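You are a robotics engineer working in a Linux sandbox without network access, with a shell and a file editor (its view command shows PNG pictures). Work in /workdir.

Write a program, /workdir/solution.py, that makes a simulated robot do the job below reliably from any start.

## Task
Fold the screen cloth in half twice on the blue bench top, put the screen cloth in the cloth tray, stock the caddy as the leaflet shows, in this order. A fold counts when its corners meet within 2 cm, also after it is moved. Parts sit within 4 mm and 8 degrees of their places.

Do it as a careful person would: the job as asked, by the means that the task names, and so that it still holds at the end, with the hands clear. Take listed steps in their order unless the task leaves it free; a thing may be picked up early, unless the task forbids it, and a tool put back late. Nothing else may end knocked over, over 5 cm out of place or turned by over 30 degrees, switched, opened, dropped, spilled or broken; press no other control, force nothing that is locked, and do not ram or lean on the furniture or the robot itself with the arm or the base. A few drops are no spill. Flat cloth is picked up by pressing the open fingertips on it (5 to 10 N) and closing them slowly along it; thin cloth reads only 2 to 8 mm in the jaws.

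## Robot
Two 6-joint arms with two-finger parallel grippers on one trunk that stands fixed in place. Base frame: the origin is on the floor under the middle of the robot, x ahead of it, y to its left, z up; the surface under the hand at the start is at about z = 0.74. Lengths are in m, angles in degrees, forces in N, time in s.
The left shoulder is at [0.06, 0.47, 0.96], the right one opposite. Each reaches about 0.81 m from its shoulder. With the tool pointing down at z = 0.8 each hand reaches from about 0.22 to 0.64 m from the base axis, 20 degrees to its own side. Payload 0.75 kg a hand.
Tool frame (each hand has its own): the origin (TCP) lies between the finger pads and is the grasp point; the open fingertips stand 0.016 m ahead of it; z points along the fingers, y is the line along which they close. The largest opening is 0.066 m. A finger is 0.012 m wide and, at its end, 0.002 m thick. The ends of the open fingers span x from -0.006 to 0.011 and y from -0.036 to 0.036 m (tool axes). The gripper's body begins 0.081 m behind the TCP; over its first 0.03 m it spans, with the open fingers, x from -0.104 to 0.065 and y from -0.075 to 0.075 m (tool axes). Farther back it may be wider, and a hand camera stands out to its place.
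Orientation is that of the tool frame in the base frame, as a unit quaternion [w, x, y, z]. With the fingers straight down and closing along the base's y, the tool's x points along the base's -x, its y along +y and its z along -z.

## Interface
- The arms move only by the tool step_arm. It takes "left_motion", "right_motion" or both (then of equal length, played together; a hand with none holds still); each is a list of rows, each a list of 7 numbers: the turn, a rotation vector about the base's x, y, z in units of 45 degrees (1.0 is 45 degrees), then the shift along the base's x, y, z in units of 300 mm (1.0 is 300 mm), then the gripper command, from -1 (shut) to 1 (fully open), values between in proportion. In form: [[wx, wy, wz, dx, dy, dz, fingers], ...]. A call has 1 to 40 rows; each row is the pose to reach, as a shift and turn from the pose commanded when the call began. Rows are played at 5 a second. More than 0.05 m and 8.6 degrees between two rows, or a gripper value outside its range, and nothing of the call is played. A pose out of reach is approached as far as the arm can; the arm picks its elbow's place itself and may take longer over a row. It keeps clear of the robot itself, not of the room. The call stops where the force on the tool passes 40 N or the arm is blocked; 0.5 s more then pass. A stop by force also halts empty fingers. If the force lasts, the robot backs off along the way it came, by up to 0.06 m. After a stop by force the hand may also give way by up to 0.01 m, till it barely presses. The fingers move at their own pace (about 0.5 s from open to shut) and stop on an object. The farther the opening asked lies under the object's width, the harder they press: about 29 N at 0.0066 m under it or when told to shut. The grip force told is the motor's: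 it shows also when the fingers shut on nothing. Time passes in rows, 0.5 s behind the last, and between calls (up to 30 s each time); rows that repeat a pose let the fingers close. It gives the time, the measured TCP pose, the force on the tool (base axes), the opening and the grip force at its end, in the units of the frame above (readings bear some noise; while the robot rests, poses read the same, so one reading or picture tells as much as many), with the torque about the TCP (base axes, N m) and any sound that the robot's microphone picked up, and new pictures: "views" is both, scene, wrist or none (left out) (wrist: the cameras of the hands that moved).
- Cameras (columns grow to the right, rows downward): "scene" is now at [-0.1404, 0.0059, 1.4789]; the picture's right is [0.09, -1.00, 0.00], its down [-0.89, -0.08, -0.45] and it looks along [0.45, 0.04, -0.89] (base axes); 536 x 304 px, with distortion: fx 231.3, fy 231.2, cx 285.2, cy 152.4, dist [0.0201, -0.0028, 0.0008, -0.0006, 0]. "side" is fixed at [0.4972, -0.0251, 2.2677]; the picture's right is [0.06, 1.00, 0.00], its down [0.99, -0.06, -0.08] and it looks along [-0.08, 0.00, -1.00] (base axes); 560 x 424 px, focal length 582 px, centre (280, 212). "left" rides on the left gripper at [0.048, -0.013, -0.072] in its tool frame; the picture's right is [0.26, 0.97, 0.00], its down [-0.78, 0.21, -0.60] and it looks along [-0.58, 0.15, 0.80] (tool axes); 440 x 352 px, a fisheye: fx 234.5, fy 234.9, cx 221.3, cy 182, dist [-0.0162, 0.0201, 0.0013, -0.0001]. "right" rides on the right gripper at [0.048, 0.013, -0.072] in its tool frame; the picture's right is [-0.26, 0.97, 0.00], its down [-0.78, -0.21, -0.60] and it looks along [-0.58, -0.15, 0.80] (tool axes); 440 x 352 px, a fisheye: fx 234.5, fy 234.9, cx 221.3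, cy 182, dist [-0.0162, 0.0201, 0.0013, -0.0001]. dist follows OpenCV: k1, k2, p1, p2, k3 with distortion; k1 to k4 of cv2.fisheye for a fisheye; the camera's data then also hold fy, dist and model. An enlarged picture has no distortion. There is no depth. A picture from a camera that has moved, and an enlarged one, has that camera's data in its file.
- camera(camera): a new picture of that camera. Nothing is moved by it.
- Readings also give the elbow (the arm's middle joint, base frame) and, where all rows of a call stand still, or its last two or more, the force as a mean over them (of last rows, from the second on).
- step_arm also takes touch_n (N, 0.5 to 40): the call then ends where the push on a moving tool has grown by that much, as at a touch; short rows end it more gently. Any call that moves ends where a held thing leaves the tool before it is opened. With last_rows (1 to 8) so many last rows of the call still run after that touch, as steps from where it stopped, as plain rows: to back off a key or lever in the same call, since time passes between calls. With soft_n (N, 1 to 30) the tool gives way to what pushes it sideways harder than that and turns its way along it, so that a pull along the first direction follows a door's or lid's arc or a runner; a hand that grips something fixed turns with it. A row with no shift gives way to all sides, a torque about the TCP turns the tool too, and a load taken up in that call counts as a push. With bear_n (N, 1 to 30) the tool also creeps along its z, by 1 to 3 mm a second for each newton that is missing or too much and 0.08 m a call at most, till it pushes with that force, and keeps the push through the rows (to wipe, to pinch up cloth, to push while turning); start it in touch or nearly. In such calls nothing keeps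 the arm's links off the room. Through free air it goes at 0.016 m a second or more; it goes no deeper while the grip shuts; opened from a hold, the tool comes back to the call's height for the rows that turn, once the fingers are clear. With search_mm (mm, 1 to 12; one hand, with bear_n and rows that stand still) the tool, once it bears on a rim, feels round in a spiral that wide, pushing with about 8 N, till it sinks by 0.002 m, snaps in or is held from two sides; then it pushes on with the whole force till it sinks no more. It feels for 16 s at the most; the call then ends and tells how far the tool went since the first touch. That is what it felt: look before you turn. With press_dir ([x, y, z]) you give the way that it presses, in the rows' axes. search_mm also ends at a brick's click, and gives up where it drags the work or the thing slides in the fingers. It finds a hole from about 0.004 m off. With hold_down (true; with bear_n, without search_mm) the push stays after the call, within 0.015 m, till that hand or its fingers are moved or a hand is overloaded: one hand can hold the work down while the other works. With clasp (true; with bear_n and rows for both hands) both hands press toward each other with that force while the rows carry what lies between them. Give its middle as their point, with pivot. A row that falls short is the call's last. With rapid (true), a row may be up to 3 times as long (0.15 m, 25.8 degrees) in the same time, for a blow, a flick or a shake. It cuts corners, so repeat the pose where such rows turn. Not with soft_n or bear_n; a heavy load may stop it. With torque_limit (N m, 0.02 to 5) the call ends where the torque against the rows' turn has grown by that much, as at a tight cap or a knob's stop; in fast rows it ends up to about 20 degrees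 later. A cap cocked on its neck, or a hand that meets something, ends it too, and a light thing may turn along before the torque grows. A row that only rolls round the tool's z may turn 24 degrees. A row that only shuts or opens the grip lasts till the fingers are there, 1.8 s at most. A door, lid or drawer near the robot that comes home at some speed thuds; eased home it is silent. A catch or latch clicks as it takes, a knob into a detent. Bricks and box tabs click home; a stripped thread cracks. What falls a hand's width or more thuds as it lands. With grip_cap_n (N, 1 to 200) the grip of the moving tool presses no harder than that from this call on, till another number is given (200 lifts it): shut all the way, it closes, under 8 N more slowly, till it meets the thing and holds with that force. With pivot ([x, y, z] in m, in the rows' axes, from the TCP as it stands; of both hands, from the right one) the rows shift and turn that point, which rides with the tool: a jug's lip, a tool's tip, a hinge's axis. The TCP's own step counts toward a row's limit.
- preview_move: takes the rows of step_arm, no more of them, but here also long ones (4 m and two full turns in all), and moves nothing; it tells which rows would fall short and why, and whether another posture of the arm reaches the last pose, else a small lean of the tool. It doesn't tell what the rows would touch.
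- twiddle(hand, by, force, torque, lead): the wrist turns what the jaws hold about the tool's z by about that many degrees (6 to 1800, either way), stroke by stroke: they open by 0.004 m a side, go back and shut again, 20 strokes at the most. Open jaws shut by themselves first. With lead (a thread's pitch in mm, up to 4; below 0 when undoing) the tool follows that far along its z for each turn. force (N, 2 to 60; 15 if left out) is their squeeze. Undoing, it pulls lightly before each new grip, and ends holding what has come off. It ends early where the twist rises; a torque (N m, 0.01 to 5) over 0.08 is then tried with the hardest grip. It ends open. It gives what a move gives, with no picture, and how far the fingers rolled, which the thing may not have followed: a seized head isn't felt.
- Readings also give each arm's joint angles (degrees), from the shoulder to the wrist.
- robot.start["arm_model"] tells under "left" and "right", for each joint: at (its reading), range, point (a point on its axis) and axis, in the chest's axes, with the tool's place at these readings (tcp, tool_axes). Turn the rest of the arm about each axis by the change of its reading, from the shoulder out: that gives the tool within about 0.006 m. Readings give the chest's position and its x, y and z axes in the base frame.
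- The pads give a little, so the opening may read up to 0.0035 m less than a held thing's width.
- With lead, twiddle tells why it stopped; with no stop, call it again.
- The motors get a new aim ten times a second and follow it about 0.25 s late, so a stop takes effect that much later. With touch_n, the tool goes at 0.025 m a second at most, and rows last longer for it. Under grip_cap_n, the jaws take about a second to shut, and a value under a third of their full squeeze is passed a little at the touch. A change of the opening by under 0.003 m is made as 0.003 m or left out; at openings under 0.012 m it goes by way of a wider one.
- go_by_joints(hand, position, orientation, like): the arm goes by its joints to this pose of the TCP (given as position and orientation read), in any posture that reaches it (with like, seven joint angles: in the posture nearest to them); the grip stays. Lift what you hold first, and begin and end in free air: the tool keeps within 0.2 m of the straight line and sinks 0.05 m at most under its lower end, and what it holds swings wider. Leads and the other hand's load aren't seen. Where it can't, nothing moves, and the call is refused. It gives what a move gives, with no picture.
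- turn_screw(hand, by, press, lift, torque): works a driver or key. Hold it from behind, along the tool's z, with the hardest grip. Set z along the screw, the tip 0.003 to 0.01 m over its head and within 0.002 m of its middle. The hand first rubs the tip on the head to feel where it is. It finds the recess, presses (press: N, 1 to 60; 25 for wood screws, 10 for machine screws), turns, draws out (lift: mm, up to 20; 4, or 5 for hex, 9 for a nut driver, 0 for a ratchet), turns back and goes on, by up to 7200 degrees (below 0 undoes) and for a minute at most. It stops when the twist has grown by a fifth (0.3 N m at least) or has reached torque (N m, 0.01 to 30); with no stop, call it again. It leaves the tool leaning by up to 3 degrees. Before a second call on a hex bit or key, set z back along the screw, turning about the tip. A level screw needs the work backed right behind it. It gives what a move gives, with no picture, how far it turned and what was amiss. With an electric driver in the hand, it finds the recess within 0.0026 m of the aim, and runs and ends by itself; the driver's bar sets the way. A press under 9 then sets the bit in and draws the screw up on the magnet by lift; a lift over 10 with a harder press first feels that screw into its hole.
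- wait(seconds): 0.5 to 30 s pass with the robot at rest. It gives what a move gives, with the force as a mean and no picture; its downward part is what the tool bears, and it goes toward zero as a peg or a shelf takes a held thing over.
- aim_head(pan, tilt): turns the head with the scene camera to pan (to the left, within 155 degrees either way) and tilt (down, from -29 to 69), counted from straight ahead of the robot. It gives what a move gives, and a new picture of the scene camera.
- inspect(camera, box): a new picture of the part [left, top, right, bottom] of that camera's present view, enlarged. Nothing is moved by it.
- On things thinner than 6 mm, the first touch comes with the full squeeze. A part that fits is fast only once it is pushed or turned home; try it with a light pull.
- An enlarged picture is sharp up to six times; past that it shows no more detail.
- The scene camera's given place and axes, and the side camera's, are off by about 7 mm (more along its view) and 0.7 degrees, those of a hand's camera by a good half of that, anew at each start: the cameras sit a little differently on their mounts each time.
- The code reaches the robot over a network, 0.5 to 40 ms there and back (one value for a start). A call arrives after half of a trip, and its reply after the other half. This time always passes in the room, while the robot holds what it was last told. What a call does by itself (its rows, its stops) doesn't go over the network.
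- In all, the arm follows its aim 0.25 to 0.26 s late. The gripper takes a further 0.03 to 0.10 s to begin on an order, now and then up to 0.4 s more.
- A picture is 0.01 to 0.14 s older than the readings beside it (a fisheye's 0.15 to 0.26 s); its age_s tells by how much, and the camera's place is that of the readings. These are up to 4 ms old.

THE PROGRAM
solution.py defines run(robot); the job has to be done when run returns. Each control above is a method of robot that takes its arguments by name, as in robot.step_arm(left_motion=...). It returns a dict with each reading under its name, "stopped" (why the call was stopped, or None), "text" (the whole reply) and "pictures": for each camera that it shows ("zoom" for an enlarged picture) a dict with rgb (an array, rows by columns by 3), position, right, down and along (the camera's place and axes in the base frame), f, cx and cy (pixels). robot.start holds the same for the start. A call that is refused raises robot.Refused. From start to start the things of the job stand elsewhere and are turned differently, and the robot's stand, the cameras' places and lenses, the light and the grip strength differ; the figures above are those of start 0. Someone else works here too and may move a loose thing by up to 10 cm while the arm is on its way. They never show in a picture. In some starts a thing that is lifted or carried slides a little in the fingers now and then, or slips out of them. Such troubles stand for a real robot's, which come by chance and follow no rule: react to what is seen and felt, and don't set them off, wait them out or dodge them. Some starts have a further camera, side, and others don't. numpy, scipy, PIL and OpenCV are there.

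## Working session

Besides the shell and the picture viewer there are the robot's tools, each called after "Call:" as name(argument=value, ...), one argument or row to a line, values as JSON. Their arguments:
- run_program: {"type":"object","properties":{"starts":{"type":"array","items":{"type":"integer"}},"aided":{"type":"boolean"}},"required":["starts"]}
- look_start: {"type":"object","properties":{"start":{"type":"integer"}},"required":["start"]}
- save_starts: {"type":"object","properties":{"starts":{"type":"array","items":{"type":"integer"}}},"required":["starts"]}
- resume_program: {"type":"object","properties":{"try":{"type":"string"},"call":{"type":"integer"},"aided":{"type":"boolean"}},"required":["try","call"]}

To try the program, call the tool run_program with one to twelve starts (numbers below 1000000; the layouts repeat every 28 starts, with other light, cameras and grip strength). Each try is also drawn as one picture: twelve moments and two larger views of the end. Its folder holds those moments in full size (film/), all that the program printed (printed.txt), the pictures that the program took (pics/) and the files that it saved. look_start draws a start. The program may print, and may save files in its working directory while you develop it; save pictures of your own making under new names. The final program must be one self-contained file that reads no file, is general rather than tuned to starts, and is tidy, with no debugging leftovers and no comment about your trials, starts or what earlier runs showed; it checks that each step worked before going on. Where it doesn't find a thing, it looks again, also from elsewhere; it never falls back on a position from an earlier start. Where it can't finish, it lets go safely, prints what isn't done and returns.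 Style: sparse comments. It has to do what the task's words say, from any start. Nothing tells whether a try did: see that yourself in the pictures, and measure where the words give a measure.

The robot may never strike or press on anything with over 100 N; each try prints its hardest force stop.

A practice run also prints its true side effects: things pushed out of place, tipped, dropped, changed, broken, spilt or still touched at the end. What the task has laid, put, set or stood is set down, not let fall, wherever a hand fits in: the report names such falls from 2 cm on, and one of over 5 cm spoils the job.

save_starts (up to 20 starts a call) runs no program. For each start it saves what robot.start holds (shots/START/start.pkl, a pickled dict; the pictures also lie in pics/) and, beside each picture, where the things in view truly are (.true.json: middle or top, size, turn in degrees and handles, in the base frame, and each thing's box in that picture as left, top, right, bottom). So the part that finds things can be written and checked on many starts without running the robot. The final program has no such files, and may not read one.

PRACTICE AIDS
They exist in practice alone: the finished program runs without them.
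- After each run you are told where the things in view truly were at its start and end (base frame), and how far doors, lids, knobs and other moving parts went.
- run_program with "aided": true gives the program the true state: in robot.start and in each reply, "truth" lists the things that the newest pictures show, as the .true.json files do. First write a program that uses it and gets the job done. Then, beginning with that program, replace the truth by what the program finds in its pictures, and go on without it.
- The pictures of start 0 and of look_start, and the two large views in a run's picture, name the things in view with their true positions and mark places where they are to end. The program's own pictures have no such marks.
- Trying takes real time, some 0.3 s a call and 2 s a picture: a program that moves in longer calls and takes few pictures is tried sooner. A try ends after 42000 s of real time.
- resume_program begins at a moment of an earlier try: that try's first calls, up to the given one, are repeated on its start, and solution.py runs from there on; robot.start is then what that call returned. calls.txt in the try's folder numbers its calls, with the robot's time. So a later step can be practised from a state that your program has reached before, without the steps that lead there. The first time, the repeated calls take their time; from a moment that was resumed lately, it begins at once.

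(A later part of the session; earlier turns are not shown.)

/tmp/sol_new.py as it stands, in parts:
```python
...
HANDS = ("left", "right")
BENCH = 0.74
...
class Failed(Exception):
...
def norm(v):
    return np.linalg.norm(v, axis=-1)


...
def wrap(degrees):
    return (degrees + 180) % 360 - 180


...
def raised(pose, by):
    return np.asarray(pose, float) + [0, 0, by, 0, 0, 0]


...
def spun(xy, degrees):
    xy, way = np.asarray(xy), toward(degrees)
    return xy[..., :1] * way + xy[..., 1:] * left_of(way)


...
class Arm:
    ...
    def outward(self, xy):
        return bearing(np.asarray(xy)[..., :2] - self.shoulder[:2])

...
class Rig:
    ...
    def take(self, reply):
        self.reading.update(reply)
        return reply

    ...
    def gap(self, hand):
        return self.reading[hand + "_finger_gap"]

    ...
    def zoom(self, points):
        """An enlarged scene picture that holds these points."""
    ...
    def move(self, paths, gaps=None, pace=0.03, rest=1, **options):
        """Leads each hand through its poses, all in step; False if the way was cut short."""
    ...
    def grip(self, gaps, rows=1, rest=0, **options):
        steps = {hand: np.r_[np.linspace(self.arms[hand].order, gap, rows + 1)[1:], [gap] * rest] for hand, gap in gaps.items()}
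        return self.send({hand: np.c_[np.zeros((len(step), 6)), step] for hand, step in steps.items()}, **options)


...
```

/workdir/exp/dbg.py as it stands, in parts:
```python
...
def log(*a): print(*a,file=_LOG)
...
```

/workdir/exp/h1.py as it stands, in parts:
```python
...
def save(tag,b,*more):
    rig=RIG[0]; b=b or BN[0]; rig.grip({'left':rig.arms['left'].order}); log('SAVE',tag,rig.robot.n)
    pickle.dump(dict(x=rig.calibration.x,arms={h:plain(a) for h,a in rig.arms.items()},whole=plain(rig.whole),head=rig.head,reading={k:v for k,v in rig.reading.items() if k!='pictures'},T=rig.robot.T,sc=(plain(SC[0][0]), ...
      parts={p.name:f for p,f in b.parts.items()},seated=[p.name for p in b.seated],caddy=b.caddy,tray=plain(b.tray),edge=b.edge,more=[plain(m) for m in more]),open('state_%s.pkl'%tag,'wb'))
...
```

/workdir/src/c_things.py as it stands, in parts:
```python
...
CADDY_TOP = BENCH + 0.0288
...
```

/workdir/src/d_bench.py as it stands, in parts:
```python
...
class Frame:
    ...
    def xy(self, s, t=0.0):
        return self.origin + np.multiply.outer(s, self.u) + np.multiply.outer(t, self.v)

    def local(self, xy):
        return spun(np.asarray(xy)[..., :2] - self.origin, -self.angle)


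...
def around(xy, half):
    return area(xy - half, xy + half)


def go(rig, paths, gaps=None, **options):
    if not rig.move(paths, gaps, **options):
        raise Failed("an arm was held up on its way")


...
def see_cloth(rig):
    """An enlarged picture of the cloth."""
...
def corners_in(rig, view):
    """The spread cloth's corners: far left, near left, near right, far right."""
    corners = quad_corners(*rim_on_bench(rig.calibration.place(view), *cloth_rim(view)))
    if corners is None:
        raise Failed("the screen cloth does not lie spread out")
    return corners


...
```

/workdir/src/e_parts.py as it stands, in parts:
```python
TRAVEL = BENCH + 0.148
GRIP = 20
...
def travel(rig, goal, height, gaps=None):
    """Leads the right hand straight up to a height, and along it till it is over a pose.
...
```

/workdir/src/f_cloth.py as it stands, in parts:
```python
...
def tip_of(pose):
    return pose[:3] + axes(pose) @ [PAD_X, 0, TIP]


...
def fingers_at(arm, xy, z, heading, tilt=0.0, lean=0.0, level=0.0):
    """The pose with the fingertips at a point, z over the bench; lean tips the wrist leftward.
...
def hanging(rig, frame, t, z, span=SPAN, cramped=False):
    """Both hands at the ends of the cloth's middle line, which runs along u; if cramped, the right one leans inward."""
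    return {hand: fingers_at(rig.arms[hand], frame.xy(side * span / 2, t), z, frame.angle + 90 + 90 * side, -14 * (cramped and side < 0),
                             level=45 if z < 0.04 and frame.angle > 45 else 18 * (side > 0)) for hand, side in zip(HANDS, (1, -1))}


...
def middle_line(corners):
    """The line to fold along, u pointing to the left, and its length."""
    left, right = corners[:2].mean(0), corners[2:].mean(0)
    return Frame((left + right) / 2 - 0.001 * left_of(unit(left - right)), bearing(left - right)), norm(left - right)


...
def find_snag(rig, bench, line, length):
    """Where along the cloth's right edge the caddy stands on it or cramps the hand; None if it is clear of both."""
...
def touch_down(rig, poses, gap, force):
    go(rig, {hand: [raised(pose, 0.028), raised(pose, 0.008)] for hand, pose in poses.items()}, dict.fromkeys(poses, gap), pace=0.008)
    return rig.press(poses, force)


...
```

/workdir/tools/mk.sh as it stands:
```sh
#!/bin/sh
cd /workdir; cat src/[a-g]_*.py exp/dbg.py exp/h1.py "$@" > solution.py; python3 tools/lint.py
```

View /workdir/v/m1.png

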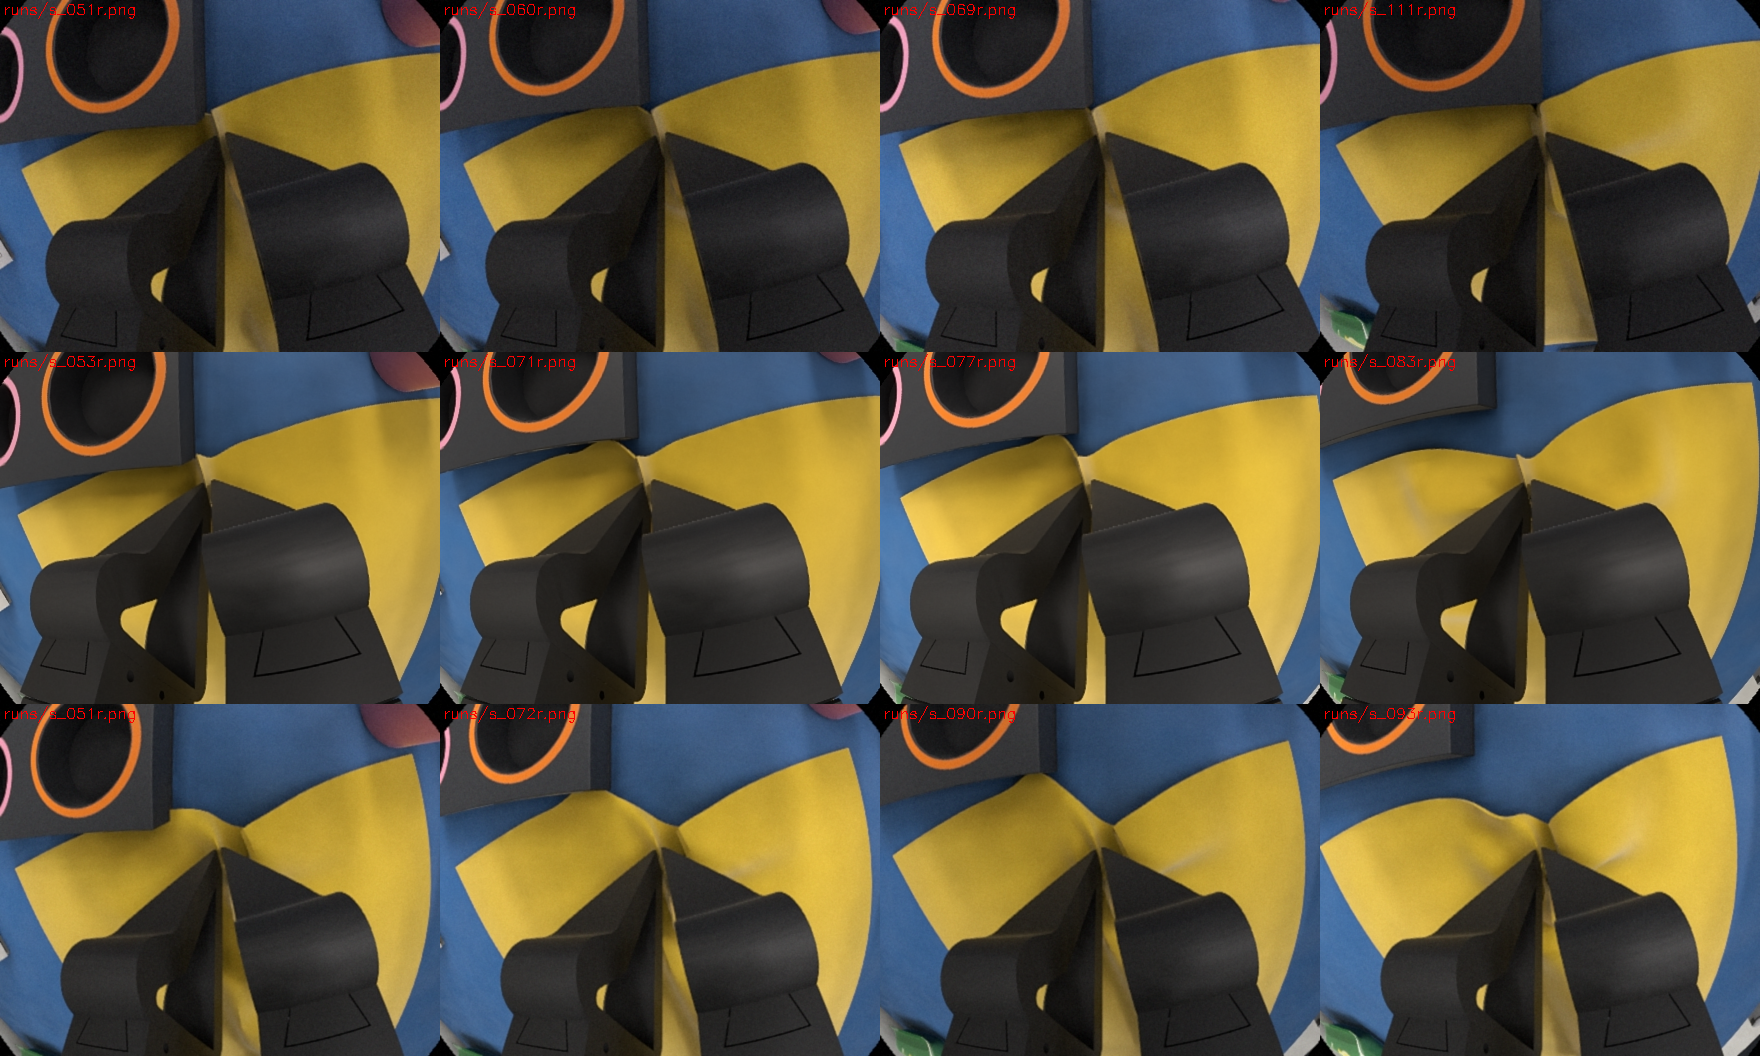

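```bash
cd /workdir && sed -n 1,80p src/d_bench.py && grep -n "def travel" -A22 src/e_parts.py && grep -n "def release" -A12 src/e_parts.py && cat src/c_room.py
```

```text
PARK = {"left": np.array([0.35, 0.52, 1.04, 0, 0, 0]), "right": np.array([0.32, -0.6, 1.04, 0, 0, 0])}
LOOKOUTS = np.array([[0.27, -0.3, 1.0, 0, -5, 0], [0.33, -0.52, 1.0, 60, 0, 0], [0.36, -0.1, 1.0, -70, 0, 0]])
RIGHT_SIDE = np.array([[0.17, -0.66], [0.74, 0.14]])
LEFT_SIDE = np.array([[0.17, 0.05], [0.72, 0.74]])
TRAY_SIDE, TRAY_TOP = 0.22, BENCH + 0.025


class Frame:
    """Plane axes: u at an angle from the base's x, v to its left."""

    def __init__(self, origin, angle):
        self.origin, self.angle = np.array(origin[:2], float), angle
        self.u = toward(angle)
        self.v = left_of(self.u)

    def xy(self, s, t=0.0):
        return self.origin + np.multiply.outer(s, self.u) + np.multiply.outer(t, self.v)

    def local(self, xy):
        return spun(np.asarray(xy)[..., :2] - self.origin, -self.angle)


def between(a, b, share):
    return Frame(a.origin + (b.origin - a.origin) * share, a.angle + (b.angle - a.angle) * share)


def area(low, high, z=BENCH):
    return block([*low, z], [*high, z], 9)


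def around(xy, half):
    return area(xy - half, xy + half)


def go(rig, paths, gaps=None, **options):
    if not rig.move(paths, gaps, **options):
        raise Failed("an arm was held up on its way")


def park(rig, *hands):
    paths = {}
    for hand in hands:
        pose = rig.pose(hand)
        paths[hand] = [raised(pose, max(0, BENCH + 0.21 - pose[2])), PARK[hand]]
    go(rig, paths, pace=0.04)


def find_tray(view, step=0.002):
    pale = sum(likeness(view, shade) for shade in ("white", "grey")) + yellow(view.rgb)
    plan, _ = plan_view(pale.astype(np.float32), view, *LEFT_SIDE, TRAY_TOP - 0.008, step)
    for outline in cv2.findContours(grown(grown(plan > 0.3, 2), -2).astype(np.uint8), cv2.RETR_EXTERNAL, cv2.CHAIN_APPROX_SIMPLE)[0]:
        middle, sides, angle = cv2.minAreaRect(outline)
        if (np.abs(np.array(sides) * step - TRAY_SIDE - 0.012) < 0.022).all() and cv2.contourArea(outline) > 0.88 * np.prod(sides):
            return Frame(LEFT_SIDE[0] + np.array(middle[::-1]) * step, (45 - angle) % 90 - 45)
    return None


def find_edge(view):
    """From which x on the bench top is seen."""
    plan, xy = plan_view(likeness(view, "bench"), view, (0.17, LEFT_SIDE[0, 1]), (0.4, 0.55), BENCH, 0.002)
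    return xy[((plan > 0.2).mean(1) > 0.3).argmax(), 0, 0]


def caddy_at(place):
    return Solid(place[:2], CADDY_TOP, (0.24, 0.125), angle=place[2])


class Backdrop:
    """The large things at the back of the bench, which lean away from their outline in a scene picture."""

    def __init__(self, view):
        free = likeness(view, "bench") + yellow(view.rgb)
        plan, xy = plan_view(free.astype(np.float32), view, (0.56, -0.2), (0.8, 0.2), BENCH, 0.004)
        self.outline = cKDTree(np.vstack([xy[grown(grown(plan < 0.1, -8), 8)], [9, 9]]))

    def distance(self, points):
        return self.outline.query(points[..., :2], distance_upper_bound=0.1)[0] + 0.5 * (points[..., 2] - BENCH) - 0.006

36:def travel(rig, goal, height, gaps=None):
37-    """Leads the right hand straight up to a height, and along it till it is over a pose.
38-
39-    Where the wrist passes through straight, it can follow only in short steps.
40-    """
41-    path = [raised(pose, max(0, height - pose[2])) for pose in (rig.pose("right"), goal)]
42-    if not rig.move({"right": path}, gaps, rest=2):
43-        if rig.reading["stopped"]:
44-            raise Failed("the right arm was stopped on its way")
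45-        go(rig, {"right": path[1]}, rest=2, pace=0.005)
46-
47-
48-def release(rig, gap):
49-    rig.grip({"right": gap}, rows=2, rest=1, grip_cap_n=200)
50-    pose = rig.pose("right")
51-    go(rig, {"right": raised(pose, max(0.005, TRAVEL - pose[2]))}, pace=0.015, rest=2)
52-
53-
54-def free_spot(bench, part, near, needed=None):
55-    """A place to stand a part, near a point and clear of the needed points."""
56-    spots = block([max(bench.edge + 0.04, 0.27), -0.56, BENCH], [0.58, -0.05, BENCH], 0.015)
57-    room = [solid.distance(spots) for solid in bench.solids([part])] + [np.full(len(spots), 0.07)]
58-    if needed is not None:
48:def release(rig, gap):
49-    rig.grip({"right": gap}, rows=2, rest=1, grip_cap_n=200)
50-    pose = rig.pose("right")
51-    go(rig, {"right": raised(pose, max(0.005, TRAVEL - pose[2]))}, pace=0.015, rest=2)
52-
53-
54-def free_spot(bench, part, near, needed=None):
55-    """A place to stand a part, near a point and clear of the needed points."""
56-    spots = block([max(bench.edge + 0.04, 0.27), -0.56, BENCH], [0.58, -0.05, BENCH], 0.015)
57-    room = [solid.distance(spots) for solid in bench.solids([part])] + [np.full(len(spots), 0.07)]
58-    if needed is not None:
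59-        room.append(cKDTree(needed[needed[:, 2] < BENCH + part.height + 0.02, :2]).query(spots[:, :2])[0] - 0.01)
60-    return spots[(np.min(room, axis=0) - 0.03 * norm(spots - near)).argmax()]
def block(low, high, step=0.016):
    sides = [np.linspace(a, b, int(np.ceil((b - a) / step)) + 1) for a, b in zip(low, high)]
    return np.stack(np.meshgrid(*sides), -1).reshape(-1, 3)


FINGER = np.array([[TIP, 0.006, 0.002], [-0.007, 0.013, 0.012], [-0.027, 0.020, 0.022], [-0.037, 0.024, 0.026],
                   [-0.050, 0.030, 0.028], [-0.075, 0.022, 0.028]])
BODY = {hand: np.vstack([block([-0.022, -0.077, -0.074], [0.022, 0.077, -0.074]),
                         block([-0.037, -0.077, -0.094], [0.033, 0.077, -0.094]),
                         block([0.041, y - 0.014, -0.097], [0.069, y + 0.014, -0.069], 0.028),
                         block([-0.115, -0.022, -0.14], [-0.06, 0.022, -0.097], 0.028),
                         *[at(0.037 * toward(np.arange(0, 360, 45)), z) for z in (-0.12, -0.15, -0.18)]])
        for hand, y in zip(HANDS, (-0.016, 0.016))}


def finger_points(side, gap):
    levels = np.arange(TIP, -0.076, -0.0113)
    wide, thick = (np.interp(-levels, -FINGER[:, 0], FINGER[:, k]) for k in (1, 2))
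    return np.vstack([np.c_[PAD_X + x * wide, side * (gap / 2 + y * thick), levels]
                      for x, y in ((-1, 0.2), (-1, 1), (0, 1), (1, 1), (1, 0.2))])


def hand_points(hand, gap):
    """Points on the hand's outside, in its tool frame."""
    return np.vstack([finger_points(-1, gap), finger_points(1, gap), BODY[hand]])


class Solid:
    """An upright box with rounded corners; without sides it is a cylinder."""

    def __init__(self, centre, top, sides=(0, 0), radius=0.0, angle=0.0):
        self.centre, self.top, self.angle = np.array(centre[:2], float), top, angle
        self.half, self.radius = np.array(sides) / 2, radius

    def distance(self, points):
        out = np.abs(spun(points[..., :2] - self.centre, -self.angle)) - self.half
        beside = norm(np.maximum(out, 0)) + np.minimum(out.max(-1), 0) - self.radius
        above = points[..., 2] - self.top
        return np.hypot(np.maximum(beside, 0), np.maximum(above, 0)) + np.minimum(np.maximum(beside, above), 0)


TRUNK = Solid((0, 0), 0.84, (0.36, 1.4))


def clearance(points, solids):
    return min([0.1] + [solid.distance(points).min() for solid in solids])


def swept(hand, poses, gap):
    points = hand_points(hand, gap)
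    return np.vstack([points @ axes(pose).T + pose[:3] for pose in poses])
```

```bash
cd /workdir && cat > exp/e95.py <<'E'
def do_cloth(rig,bench,undone):
    var=K%3
    scene=see_cloth(rig); line,length=middle_line(corners_in(rig,scene)); snag=find_snag(rig,bench,line,length)
    log('var',var,'snag',snag,line.origin,line.angle)
    def rep(tag):
        v=rig.zoom(around(line.xy(-0.02),0.2)); T=rig.robot.T; c=np.array(T['screen cloth']['own_corners'])*1000
        log(tag,rig.robot.n,*[(line.local(tip_of(rig.pose(h)))*1000).round(1) for h in HANDS],rig.gap('left'),rig.reading['left_force'],rig.reading['right_force'],'cloth',c[:,:2].round().ravel(),'caddy',np.round(np.array(T['cleaning caddy']['centre'])*1000)[:2],T['cleaning caddy']['yaw'])
    pose=hanging(rig,line,0,0.001,length-0.036)['left'] if var!=1 else hanging(rig,line,snag,0.001,0.02)['left']
    go(rig,{'left':raised(pose,0.12)},{'left':0.04})
    touch_down(rig,{'left':pose},0.04,8 if var!=1 else 22)
    if var!=1:
        for rows in (6,2,1):
            if rig.grip({'left': 0.0}, rows=rows, rest=2, grip_cap_n=20): break
        rig.move({'left':raised(pose,0.004)},pace=0.004)
    if var:
        arm=rig.arms['right']
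        web=min(bench.caddy[:2]+spun([[-0.088,-0.002],[0.087,-0.002]],bench.caddy[2]),key=lambda xy: norm(line.origin-xy))
        heading=min(bench.caddy[2]+np.array([0,180]),key=lambda h: abs(wrap(h-arm.outward(web))))
        start=fingers_at(arm,web,CADDY_TOP-BENCH-0.011,heading)
        travel(rig,start,TRAVEL,{'right':0.06}); rig.move({'right':[raised(start,0.025),start]},pace=0.01)
        rig.grip({'right':0.0},rows=3,rest=2,grip_cap_n=GRIP)
    rep('ready'); save('ready',bench,line,length,snag)
    p0={h:rig.pose(h) for h in HANDS}
    for k in range(1,19):
        if var: rig.move({'right':p0['right']+[*-line.u*0.0025*k,0,0,0,0]},pace=0.002)
        else: rig.move({'left':p0['left']+[*line.u*0.003*k,0,0,0,0]},pace=0.002)
        rig.take(rig.robot.wait(seconds=8)); rep('pull%d'%k)
    undone[:]=['x']; raise Failed('end')
E
sh tools/mk.sh exp/e95.py; python3 -c "
for s in (25,53,81,109,137,165): print(s,s//28%3)"
```

```text
25 0
53 1
81 2
109 0
137 1
165 2
```

Call:
run_program(
  starts=[25,53,81,109,137,165],
  aided=true,
)

```text
start 25: the program ran to its end; ended at 253 s after 102 calls; force stops 0; side effects: none; picture: runs/322_start25/film.png
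truly, at the start (base frame, m): screen cloth middle [0.437, 0.023, 0.741], its own corners [[0.287, 0.172, 0.741], [0.287, -0.126, 0.741], [0.586, -0.121, 0.742], [0.584, 0.168, 0.741]], 99% lying open; blue bench top top [0.535, 0.025, 0.74], turned -90.0 degrees; cloth tray inside top [0.385, 0.36, 0.744], turned -90.0 degrees; cleaning caddy middle [0.483, -0.249, 0.754], turned 74.0 degrees; solvent bottle middle [0.263, -0.158, 0.793], turned -45.0 degrees; screen spray middle [0.26, -0.321, 0.794], turned 25.0 degrees; finger cot tube middle [0.355, -0.44, 0.775], turned -103.0 degrees; air blower middle [0.24, -0.394, 0.794], turned 101.0 degrees; swab tube middle [0.279, -0.258, 0.783], turned -22.0 degrees; lens brush middle [0.348, -0.358, 0.78], turned 124.0 degrees; inspection torch middle [0.37, -0.501, 0.782], turned 43.0 degrees; sticker tub middle [0.337, -0.151, 0.769], turned 112.0 degrees; cloth tray middle [0.385, 0.36, 0.752], turned -90.0 degrees; leaflet middle [0.746, -0.27, 0.873], turned -92.0 degrees
truly, at the end (base frame, m): screen cloth middle [0.436, 0.073, 0.742], its own corners [[0.299, 0.219, 0.741], [0.309, -0.079, 0.741], [0.568, -0.078, 0.741], [0.563, 0.216, 0.741]], 90% lying open; blue bench top top [0.535, 0.025, 0.74], turned -90.0 degrees; cloth tray inside top [0.385, 0.36, 0.744], turned -90.0 degrees; cleaning caddy middle [0.483, -0.249, 0.754], turned 74.0 degrees; solvent bottle middle [0.263, -0.158, 0.793], turned -45.0 degrees; screen spray middle [0.26, -0.321, 0.794], turned 25.0 degrees; finger cot tube middle [0.355, -0.44, 0.775], turned -103.0 degrees; air blower middle [0.24, -0.394, 0.794], turned 101.0 degrees; swab tube middle [0.279, -0.258, 0.783], turned -22.0 degrees; lens brush middle [0.348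, -0.358, 0.78], turned 124.0 degrees; inspection torch middle [0.37, -0.501, 0.782], turned 43.0 degrees; sticker tub middle [0.337, -0.151, 0.769], turned 112.0 degrees; cloth tray middle [0.385, 0.36, 0.752], turned -90.0 degrees; red lead middle [0.342, -0.915, 0.742]; red power plug middle [0.49, -0.88, 0.745], turned -90.0 degrees
Stopped: end. Not done: x.

start 53: the program ran to its end; ended at 270 s after 106 calls; force stops 0; side effects: none; picture: runs/322_start53/film.png
truly, at the start (base frame, m): screen cloth middle [0.437, 0.023, 0.741], its own corners [[0.287, 0.172, 0.741], [0.287, -0.126, 0.741], [0.586, -0.121, 0.742], [0.584, 0.168, 0.741]], 99% lying open; blue bench top top [0.535, 0.025, 0.74], turned -90.0 degrees; cloth tray inside top [0.385, 0.36, 0.744], turned -90.0 degrees; cleaning caddy middle [0.483, -0.249, 0.754], turned 74.0 degrees; solvent bottle middle [0.263, -0.158, 0.793], turned -45.0 degrees; screen spray middle [0.26, -0.321, 0.794], turned 25.0 degrees; finger cot tube middle [0.355, -0.44, 0.775], turned -103.0 degrees; air blower middle [0.24, -0.394, 0.794], turned 101.0 degrees; swab tube middle [0.279, -0.258, 0.783], turned -22.0 degrees; lens brush middle [0.348, -0.358, 0.78], turned 124.0 degrees; inspection torch middle [0.37, -0.501, 0.782], turned 43.0 degrees; sticker tub middle [0.337, -0.151, 0.769], turned 112.0 degrees; cloth tray middle [0.385, 0.36, 0.752], turned -90.0 degrees
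truly, at the end (base frame, m): screen cloth middle [0.436, 0.023, 0.741], its own corners [[0.287, 0.171, 0.741], [0.29, -0.126, 0.741], [0.577, -0.127, 0.742], [0.583, 0.167, 0.741]], 100% lying open; blue bench top top [0.535, 0.025, 0.74], turned -90.0 degrees; cloth tray inside top [0.385, 0.36, 0.744], turned -90.0 degrees; cleaning caddy middle [0.484, -0.296, 0.754], turned 74.0 degrees; solvent bottle middle [0.263, -0.158, 0.793], turned -45.0 degrees; screen spray middle [0.26, -0.321, 0.794], turned 25.0 degrees; finger cot tube middle [0.355, -0.44, 0.775], turned -103.0 degrees; air blower middle [0.24, -0.394, 0.794], turned 101.0 degrees; swab tube middle [0.279, -0.258, 0.783], turned -22.0 degrees; lens brush middle [0.348, -0.358, 0.78], turned 124.0 degrees; inspection torch middle [0.37, -0.501, 0.782], turned 43.0 degrees; sticker tub middle [0.337, -0.151, 0.769], turned 112.0 degrees; cloth tray middle [0.385, 0.36, 0.752], turned -90.0 degrees; red lead middle [0.342, -0.915, 0.742]; red power plug middle [0.49, -0.88, 0.745], turned -90.0 degrees
Stopped: end. Not done: x.

start 81: the program ran to its end; ended at 271 s after 107 calls; force stops 0; side effects: none; picture: runs/322_start81/film.png
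truly, at the start (base frame, m): screen cloth middle [0.437, 0.023, 0.741], its own corners [[0.287, 0.172, 0.741], [0.287, -0.126, 0.741], [0.586, -0.121, 0.742], [0.584, 0.168, 0.741]], 99% lying open; blue bench top top [0.535, 0.025, 0.74], turned -90.0 degrees; cloth tray inside top [0.385, 0.36, 0.744], turned -90.0 degrees; cleaning caddy middle [0.483, -0.249, 0.754], turned 74.0 degrees; solvent bottle middle [0.263, -0.158, 0.793], turned -45.0 degrees; screen spray middle [0.26, -0.321, 0.794], turned 25.0 degrees; finger cot tube middle [0.355, -0.44, 0.775], turned -103.0 degrees; air blower middle [0.24, -0.394, 0.794], turned 101.0 degrees; swab tube middle [0.279, -0.258, 0.783], turned -22.0 degrees; lens brush middle [0.348, -0.358, 0.78], turned 124.0 degrees; inspection torch middle [0.37, -0.501, 0.782], turned 43.0 degrees; sticker tub middle [0.337, -0.151, 0.769], turned 112.0 degrees; cloth tray middle [0.385, 0.36, 0.752], turned -90.0 degrees
truly, at the end (base frame, m): screen cloth middle [0.439, 0.017, 0.742], its own corners [[0.313, 0.173, 0.741], [0.288, -0.125, 0.741], [0.583, -0.13, 0.742], [0.565, 0.167, 0.741]], 95% lying open; blue bench top top [0.535, 0.025, 0.74], turned -90.0 degrees; cloth tray inside top [0.385, 0.36, 0.744], turned -90.0 degrees; cleaning caddy middle [0.483, -0.295, 0.754], turned 74.0 degrees; solvent bottle middle [0.263, -0.158, 0.793], turned -45.0 degrees; screen spray middle [0.26, -0.321, 0.794], turned 25.0 degrees; finger cot tube middle [0.355, -0.44, 0.775], turned -103.0 degrees; air blower middle [0.24, -0.394, 0.794], turned 101.0 degrees; swab tube middle [0.279, -0.258, 0.783], turned -22.0 degrees; lens brush middle [0.348, -0.358, 0.78], turned 124.0 degrees; inspection torch middle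 [0.37, -0.501, 0.782], turned 43.0 degrees; sticker tub middle [0.337, -0.151, 0.769], turned 112.0 degrees; cloth tray middle [0.385, 0.36, 0.752], turned -90.0 degrees; red lead middle [0.342, -0.915, 0.742]; red power plug middle [0.49, -0.88, 0.745], turned -90.0 degrees
Stopped: end. Not done: x.

start 109: the program ran to its end; ended at 254 s after 102 calls; force stops 0; side effects: none; picture: runs/322_start109/film.png
truly, at the start (base frame, m): screen cloth middle [0.437, 0.023, 0.741], its own corners [[0.287, 0.172, 0.741], [0.287, -0.126, 0.741], [0.586, -0.121, 0.742], [0.584, 0.168, 0.741]], 99% lying open; blue bench top top [0.535, 0.025, 0.74], turned -90.0 degrees; cloth tray inside top [0.385, 0.36, 0.744], turned -90.0 degrees; cleaning caddy middle [0.483, -0.249, 0.754], turned 74.0 degrees; solvent bottle middle [0.263, -0.158, 0.793], turned -45.0 degrees; screen spray middle [0.26, -0.321, 0.794], turned 25.0 degrees; finger cot tube middle [0.355, -0.44, 0.775], turned -103.0 degrees; air blower middle [0.24, -0.394, 0.794], turned 101.0 degrees; swab tube middle [0.279, -0.258, 0.783], turned -22.0 degrees; lens brush middle [0.348, -0.358, 0.78], turned 124.0 degrees; inspection torch middle [0.37, -0.501, 0.782], turned 43.0 degrees; sticker tub middle [0.337, -0.151, 0.769], turned 112.0 degrees; cloth tray middle [0.385, 0.36, 0.752], turned -90.0 degrees; leaflet middle [0.746, -0.27, 0.873], turned -92.0 degrees
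truly, at the end (base frame, m): screen cloth middle [0.438, 0.068, 0.742], its own corners [[0.304, 0.216, 0.741], [0.307, -0.081, 0.741], [0.57, -0.084, 0.741], [0.568, 0.209, 0.741]], 88% lying open; blue bench top top [0.535, 0.025, 0.74], turned -90.0 degrees; cloth tray inside top [0.385, 0.36, 0.744], turned -90.0 degrees; cleaning caddy middle [0.483, -0.249, 0.754], turned 74.0 degrees; solvent bottle middle [0.263, -0.158, 0.793], turned -45.0 degrees; screen spray middle [0.26, -0.321, 0.794], turned 25.0 degrees; finger cot tube middle [0.355, -0.44, 0.775], turned -103.0 degrees; air blower middle [0.24, -0.394, 0.794], turned 101.0 degrees; swab tube middle [0.279, -0.258, 0.783], turned -22.0 degrees; lens brush middle [0.348, -0.358, 0.78], turned 124.0 degrees; inspection torch middle [0.37, -0.501, 0.782], turned 43.0 degrees; sticker tub middle [0.337, -0.151, 0.769], turned 112.0 degrees; cloth tray middle [0.385, 0.36, 0.752], turned -90.0 degrees; red lead middle [0.342, -0.915, 0.742]; red power plug middle [0.49, -0.88, 0.745], turned -90.0 degrees
Stopped: end. Not done: x.

start 137: the program ran to its end; ended at 270 s after 109 calls; force stops 0; side effects: none; picture: runs/322_start137/film.png
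truly, at the start (base frame, m): screen cloth middle [0.437, 0.023, 0.741], its own corners [[0.287, 0.172, 0.741], [0.287, -0.126, 0.741], [0.586, -0.121, 0.742], [0.584, 0.168, 0.741]], 99% lying open; blue bench top top [0.535, 0.025, 0.74], turned -90.0 degrees; cloth tray inside top [0.385, 0.36, 0.744], turned -90.0 degrees; cleaning caddy middle [0.483, -0.25, 0.754], turned 74.0 degrees; solvent bottle middle [0.263, -0.158, 0.793], turned -45.0 degrees; screen spray middle [0.259, -0.321, 0.794], turned 25.0 degrees; finger cot tube middle [0.354, -0.44, 0.775], turned -103.0 degrees; air blower middle [0.24, -0.394, 0.794], turned 101.0 degrees; swab tube middle [0.278, -0.258, 0.783], turned -22.0 degrees; lens brush middle [0.348, -0.358, 0.78], turned 124.0 degrees; inspection torch middle [0.37, -0.501, 0.782], turned 43.0 degrees; sticker tub middle [0.337, -0.151, 0.769], turned 112.0 degrees; leaflet middle [0.746, -0.27, 0.873], turned -92.0 degrees; cloth tray middle [0.385, 0.36, 0.752], turned -90.0 degrees
truly, at the end (base frame, m): screen cloth middle [0.437, 0.022, 0.741], its own corners [[0.287, 0.17, 0.741], [0.294, -0.129, 0.741], [0.58, -0.125, 0.742], [0.583, 0.167, 0.741]], 99% lying open; blue bench top top [0.535, 0.025, 0.74], turned -90.0 degrees; cloth tray inside top [0.385, 0.36, 0.744], turned -90.0 degrees; cleaning caddy middle [0.484, -0.293, 0.754], turned 74.0 degrees; solvent bottle middle [0.263, -0.158, 0.793], turned -45.0 degrees; screen spray middle [0.259, -0.321, 0.794], turned 25.0 degrees; finger cot tube middle [0.354, -0.44, 0.775], turned -103.0 degrees; air blower middle [0.24, -0.394, 0.794], turned 101.0 degrees; swab tube middle [0.278, -0.258, 0.783], turned -22.0 degrees; lens brush middle [0.348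, -0.358, 0.78], turned 124.0 degrees; inspection torch middle [0.37, -0.501, 0.782], turned 43.0 degrees; sticker tub middle [0.337, -0.151, 0.769], turned 112.0 degrees; cloth tray middle [0.385, 0.36, 0.752], turned -90.0 degrees; red lead middle [0.342, -0.915, 0.742]; red power plug middle [0.49, -0.88, 0.745], turned -90.0 degrees
Stopped: end. Not done: x.

start 165: the program ran to its end; ended at 274 s after 105 calls; force stops 0; side effects: none; picture: runs/322_start165/film.png
truly, at the start (base frame, m): screen cloth middle [0.437, 0.023, 0.741], its own corners [[0.287, 0.172, 0.741], [0.287, -0.126, 0.741], [0.586, -0.121, 0.742], [0.584, 0.168, 0.741]], 99% lying open; blue bench top top [0.535, 0.025, 0.74], turned -90.0 degrees; cloth tray inside top [0.385, 0.36, 0.744], turned -90.0 degrees; cleaning caddy middle [0.483, -0.25, 0.754], turned 74.0 degrees; solvent bottle middle [0.263, -0.158, 0.793], turned -45.0 degrees; screen spray middle [0.259, -0.321, 0.794], turned 25.0 degrees; finger cot tube middle [0.354, -0.44, 0.775], turned -103.0 degrees; air blower middle [0.24, -0.394, 0.794], turned 101.0 degrees; swab tube middle [0.278, -0.258, 0.783], turned -22.0 degrees; lens brush middle [0.348, -0.358, 0.78], turned 124.0 degrees; inspection torch middle [0.37, -0.501, 0.782], turned 43.0 degrees; sticker tub middle [0.337, -0.151, 0.769], turned 112.0 degrees; leaflet middle [0.746, -0.27, 0.873], turned -92.0 degrees; cloth tray middle [0.385, 0.36, 0.752], turned -90.0 degrees
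truly, at the end (base frame, m): screen cloth middle [0.437, 0.021, 0.742], its own corners [[0.309, 0.176, 0.741], [0.289, -0.122, 0.741], [0.583, -0.125, 0.742], [0.565, 0.17, 0.741]], 95% lying open; blue bench top top [0.535, 0.025, 0.74], turned -90.0 degrees; cloth tray inside top [0.385, 0.36, 0.744], turned -90.0 degrees; cleaning caddy middle [0.483, -0.294, 0.754], turned 75.0 degrees; solvent bottle middle [0.263, -0.158, 0.793], turned -45.0 degrees; screen spray middle [0.259, -0.321, 0.794], turned 25.0 degrees; finger cot tube middle [0.354, -0.44, 0.775], turned -103.0 degrees; air blower middle [0.24, -0.394, 0.794], turned 101.0 degrees; swab tube middle [0.278, -0.258, 0.783], turned -22.0 degrees; lens brush middle [0.348, -0.358, 0.78], turned 124.0 degrees; inspection torch middle [0.37, -0.501, 0.782], turned 43.0 degrees; sticker tub middle [0.337, -0.151, 0.769], turned 112.0 degrees; cloth tray middle [0.385, 0.36, 0.752], turned -90.0 degrees; red lead middle [0.342, -0.915, 0.742]
Stopped: end. Not done: x.
```

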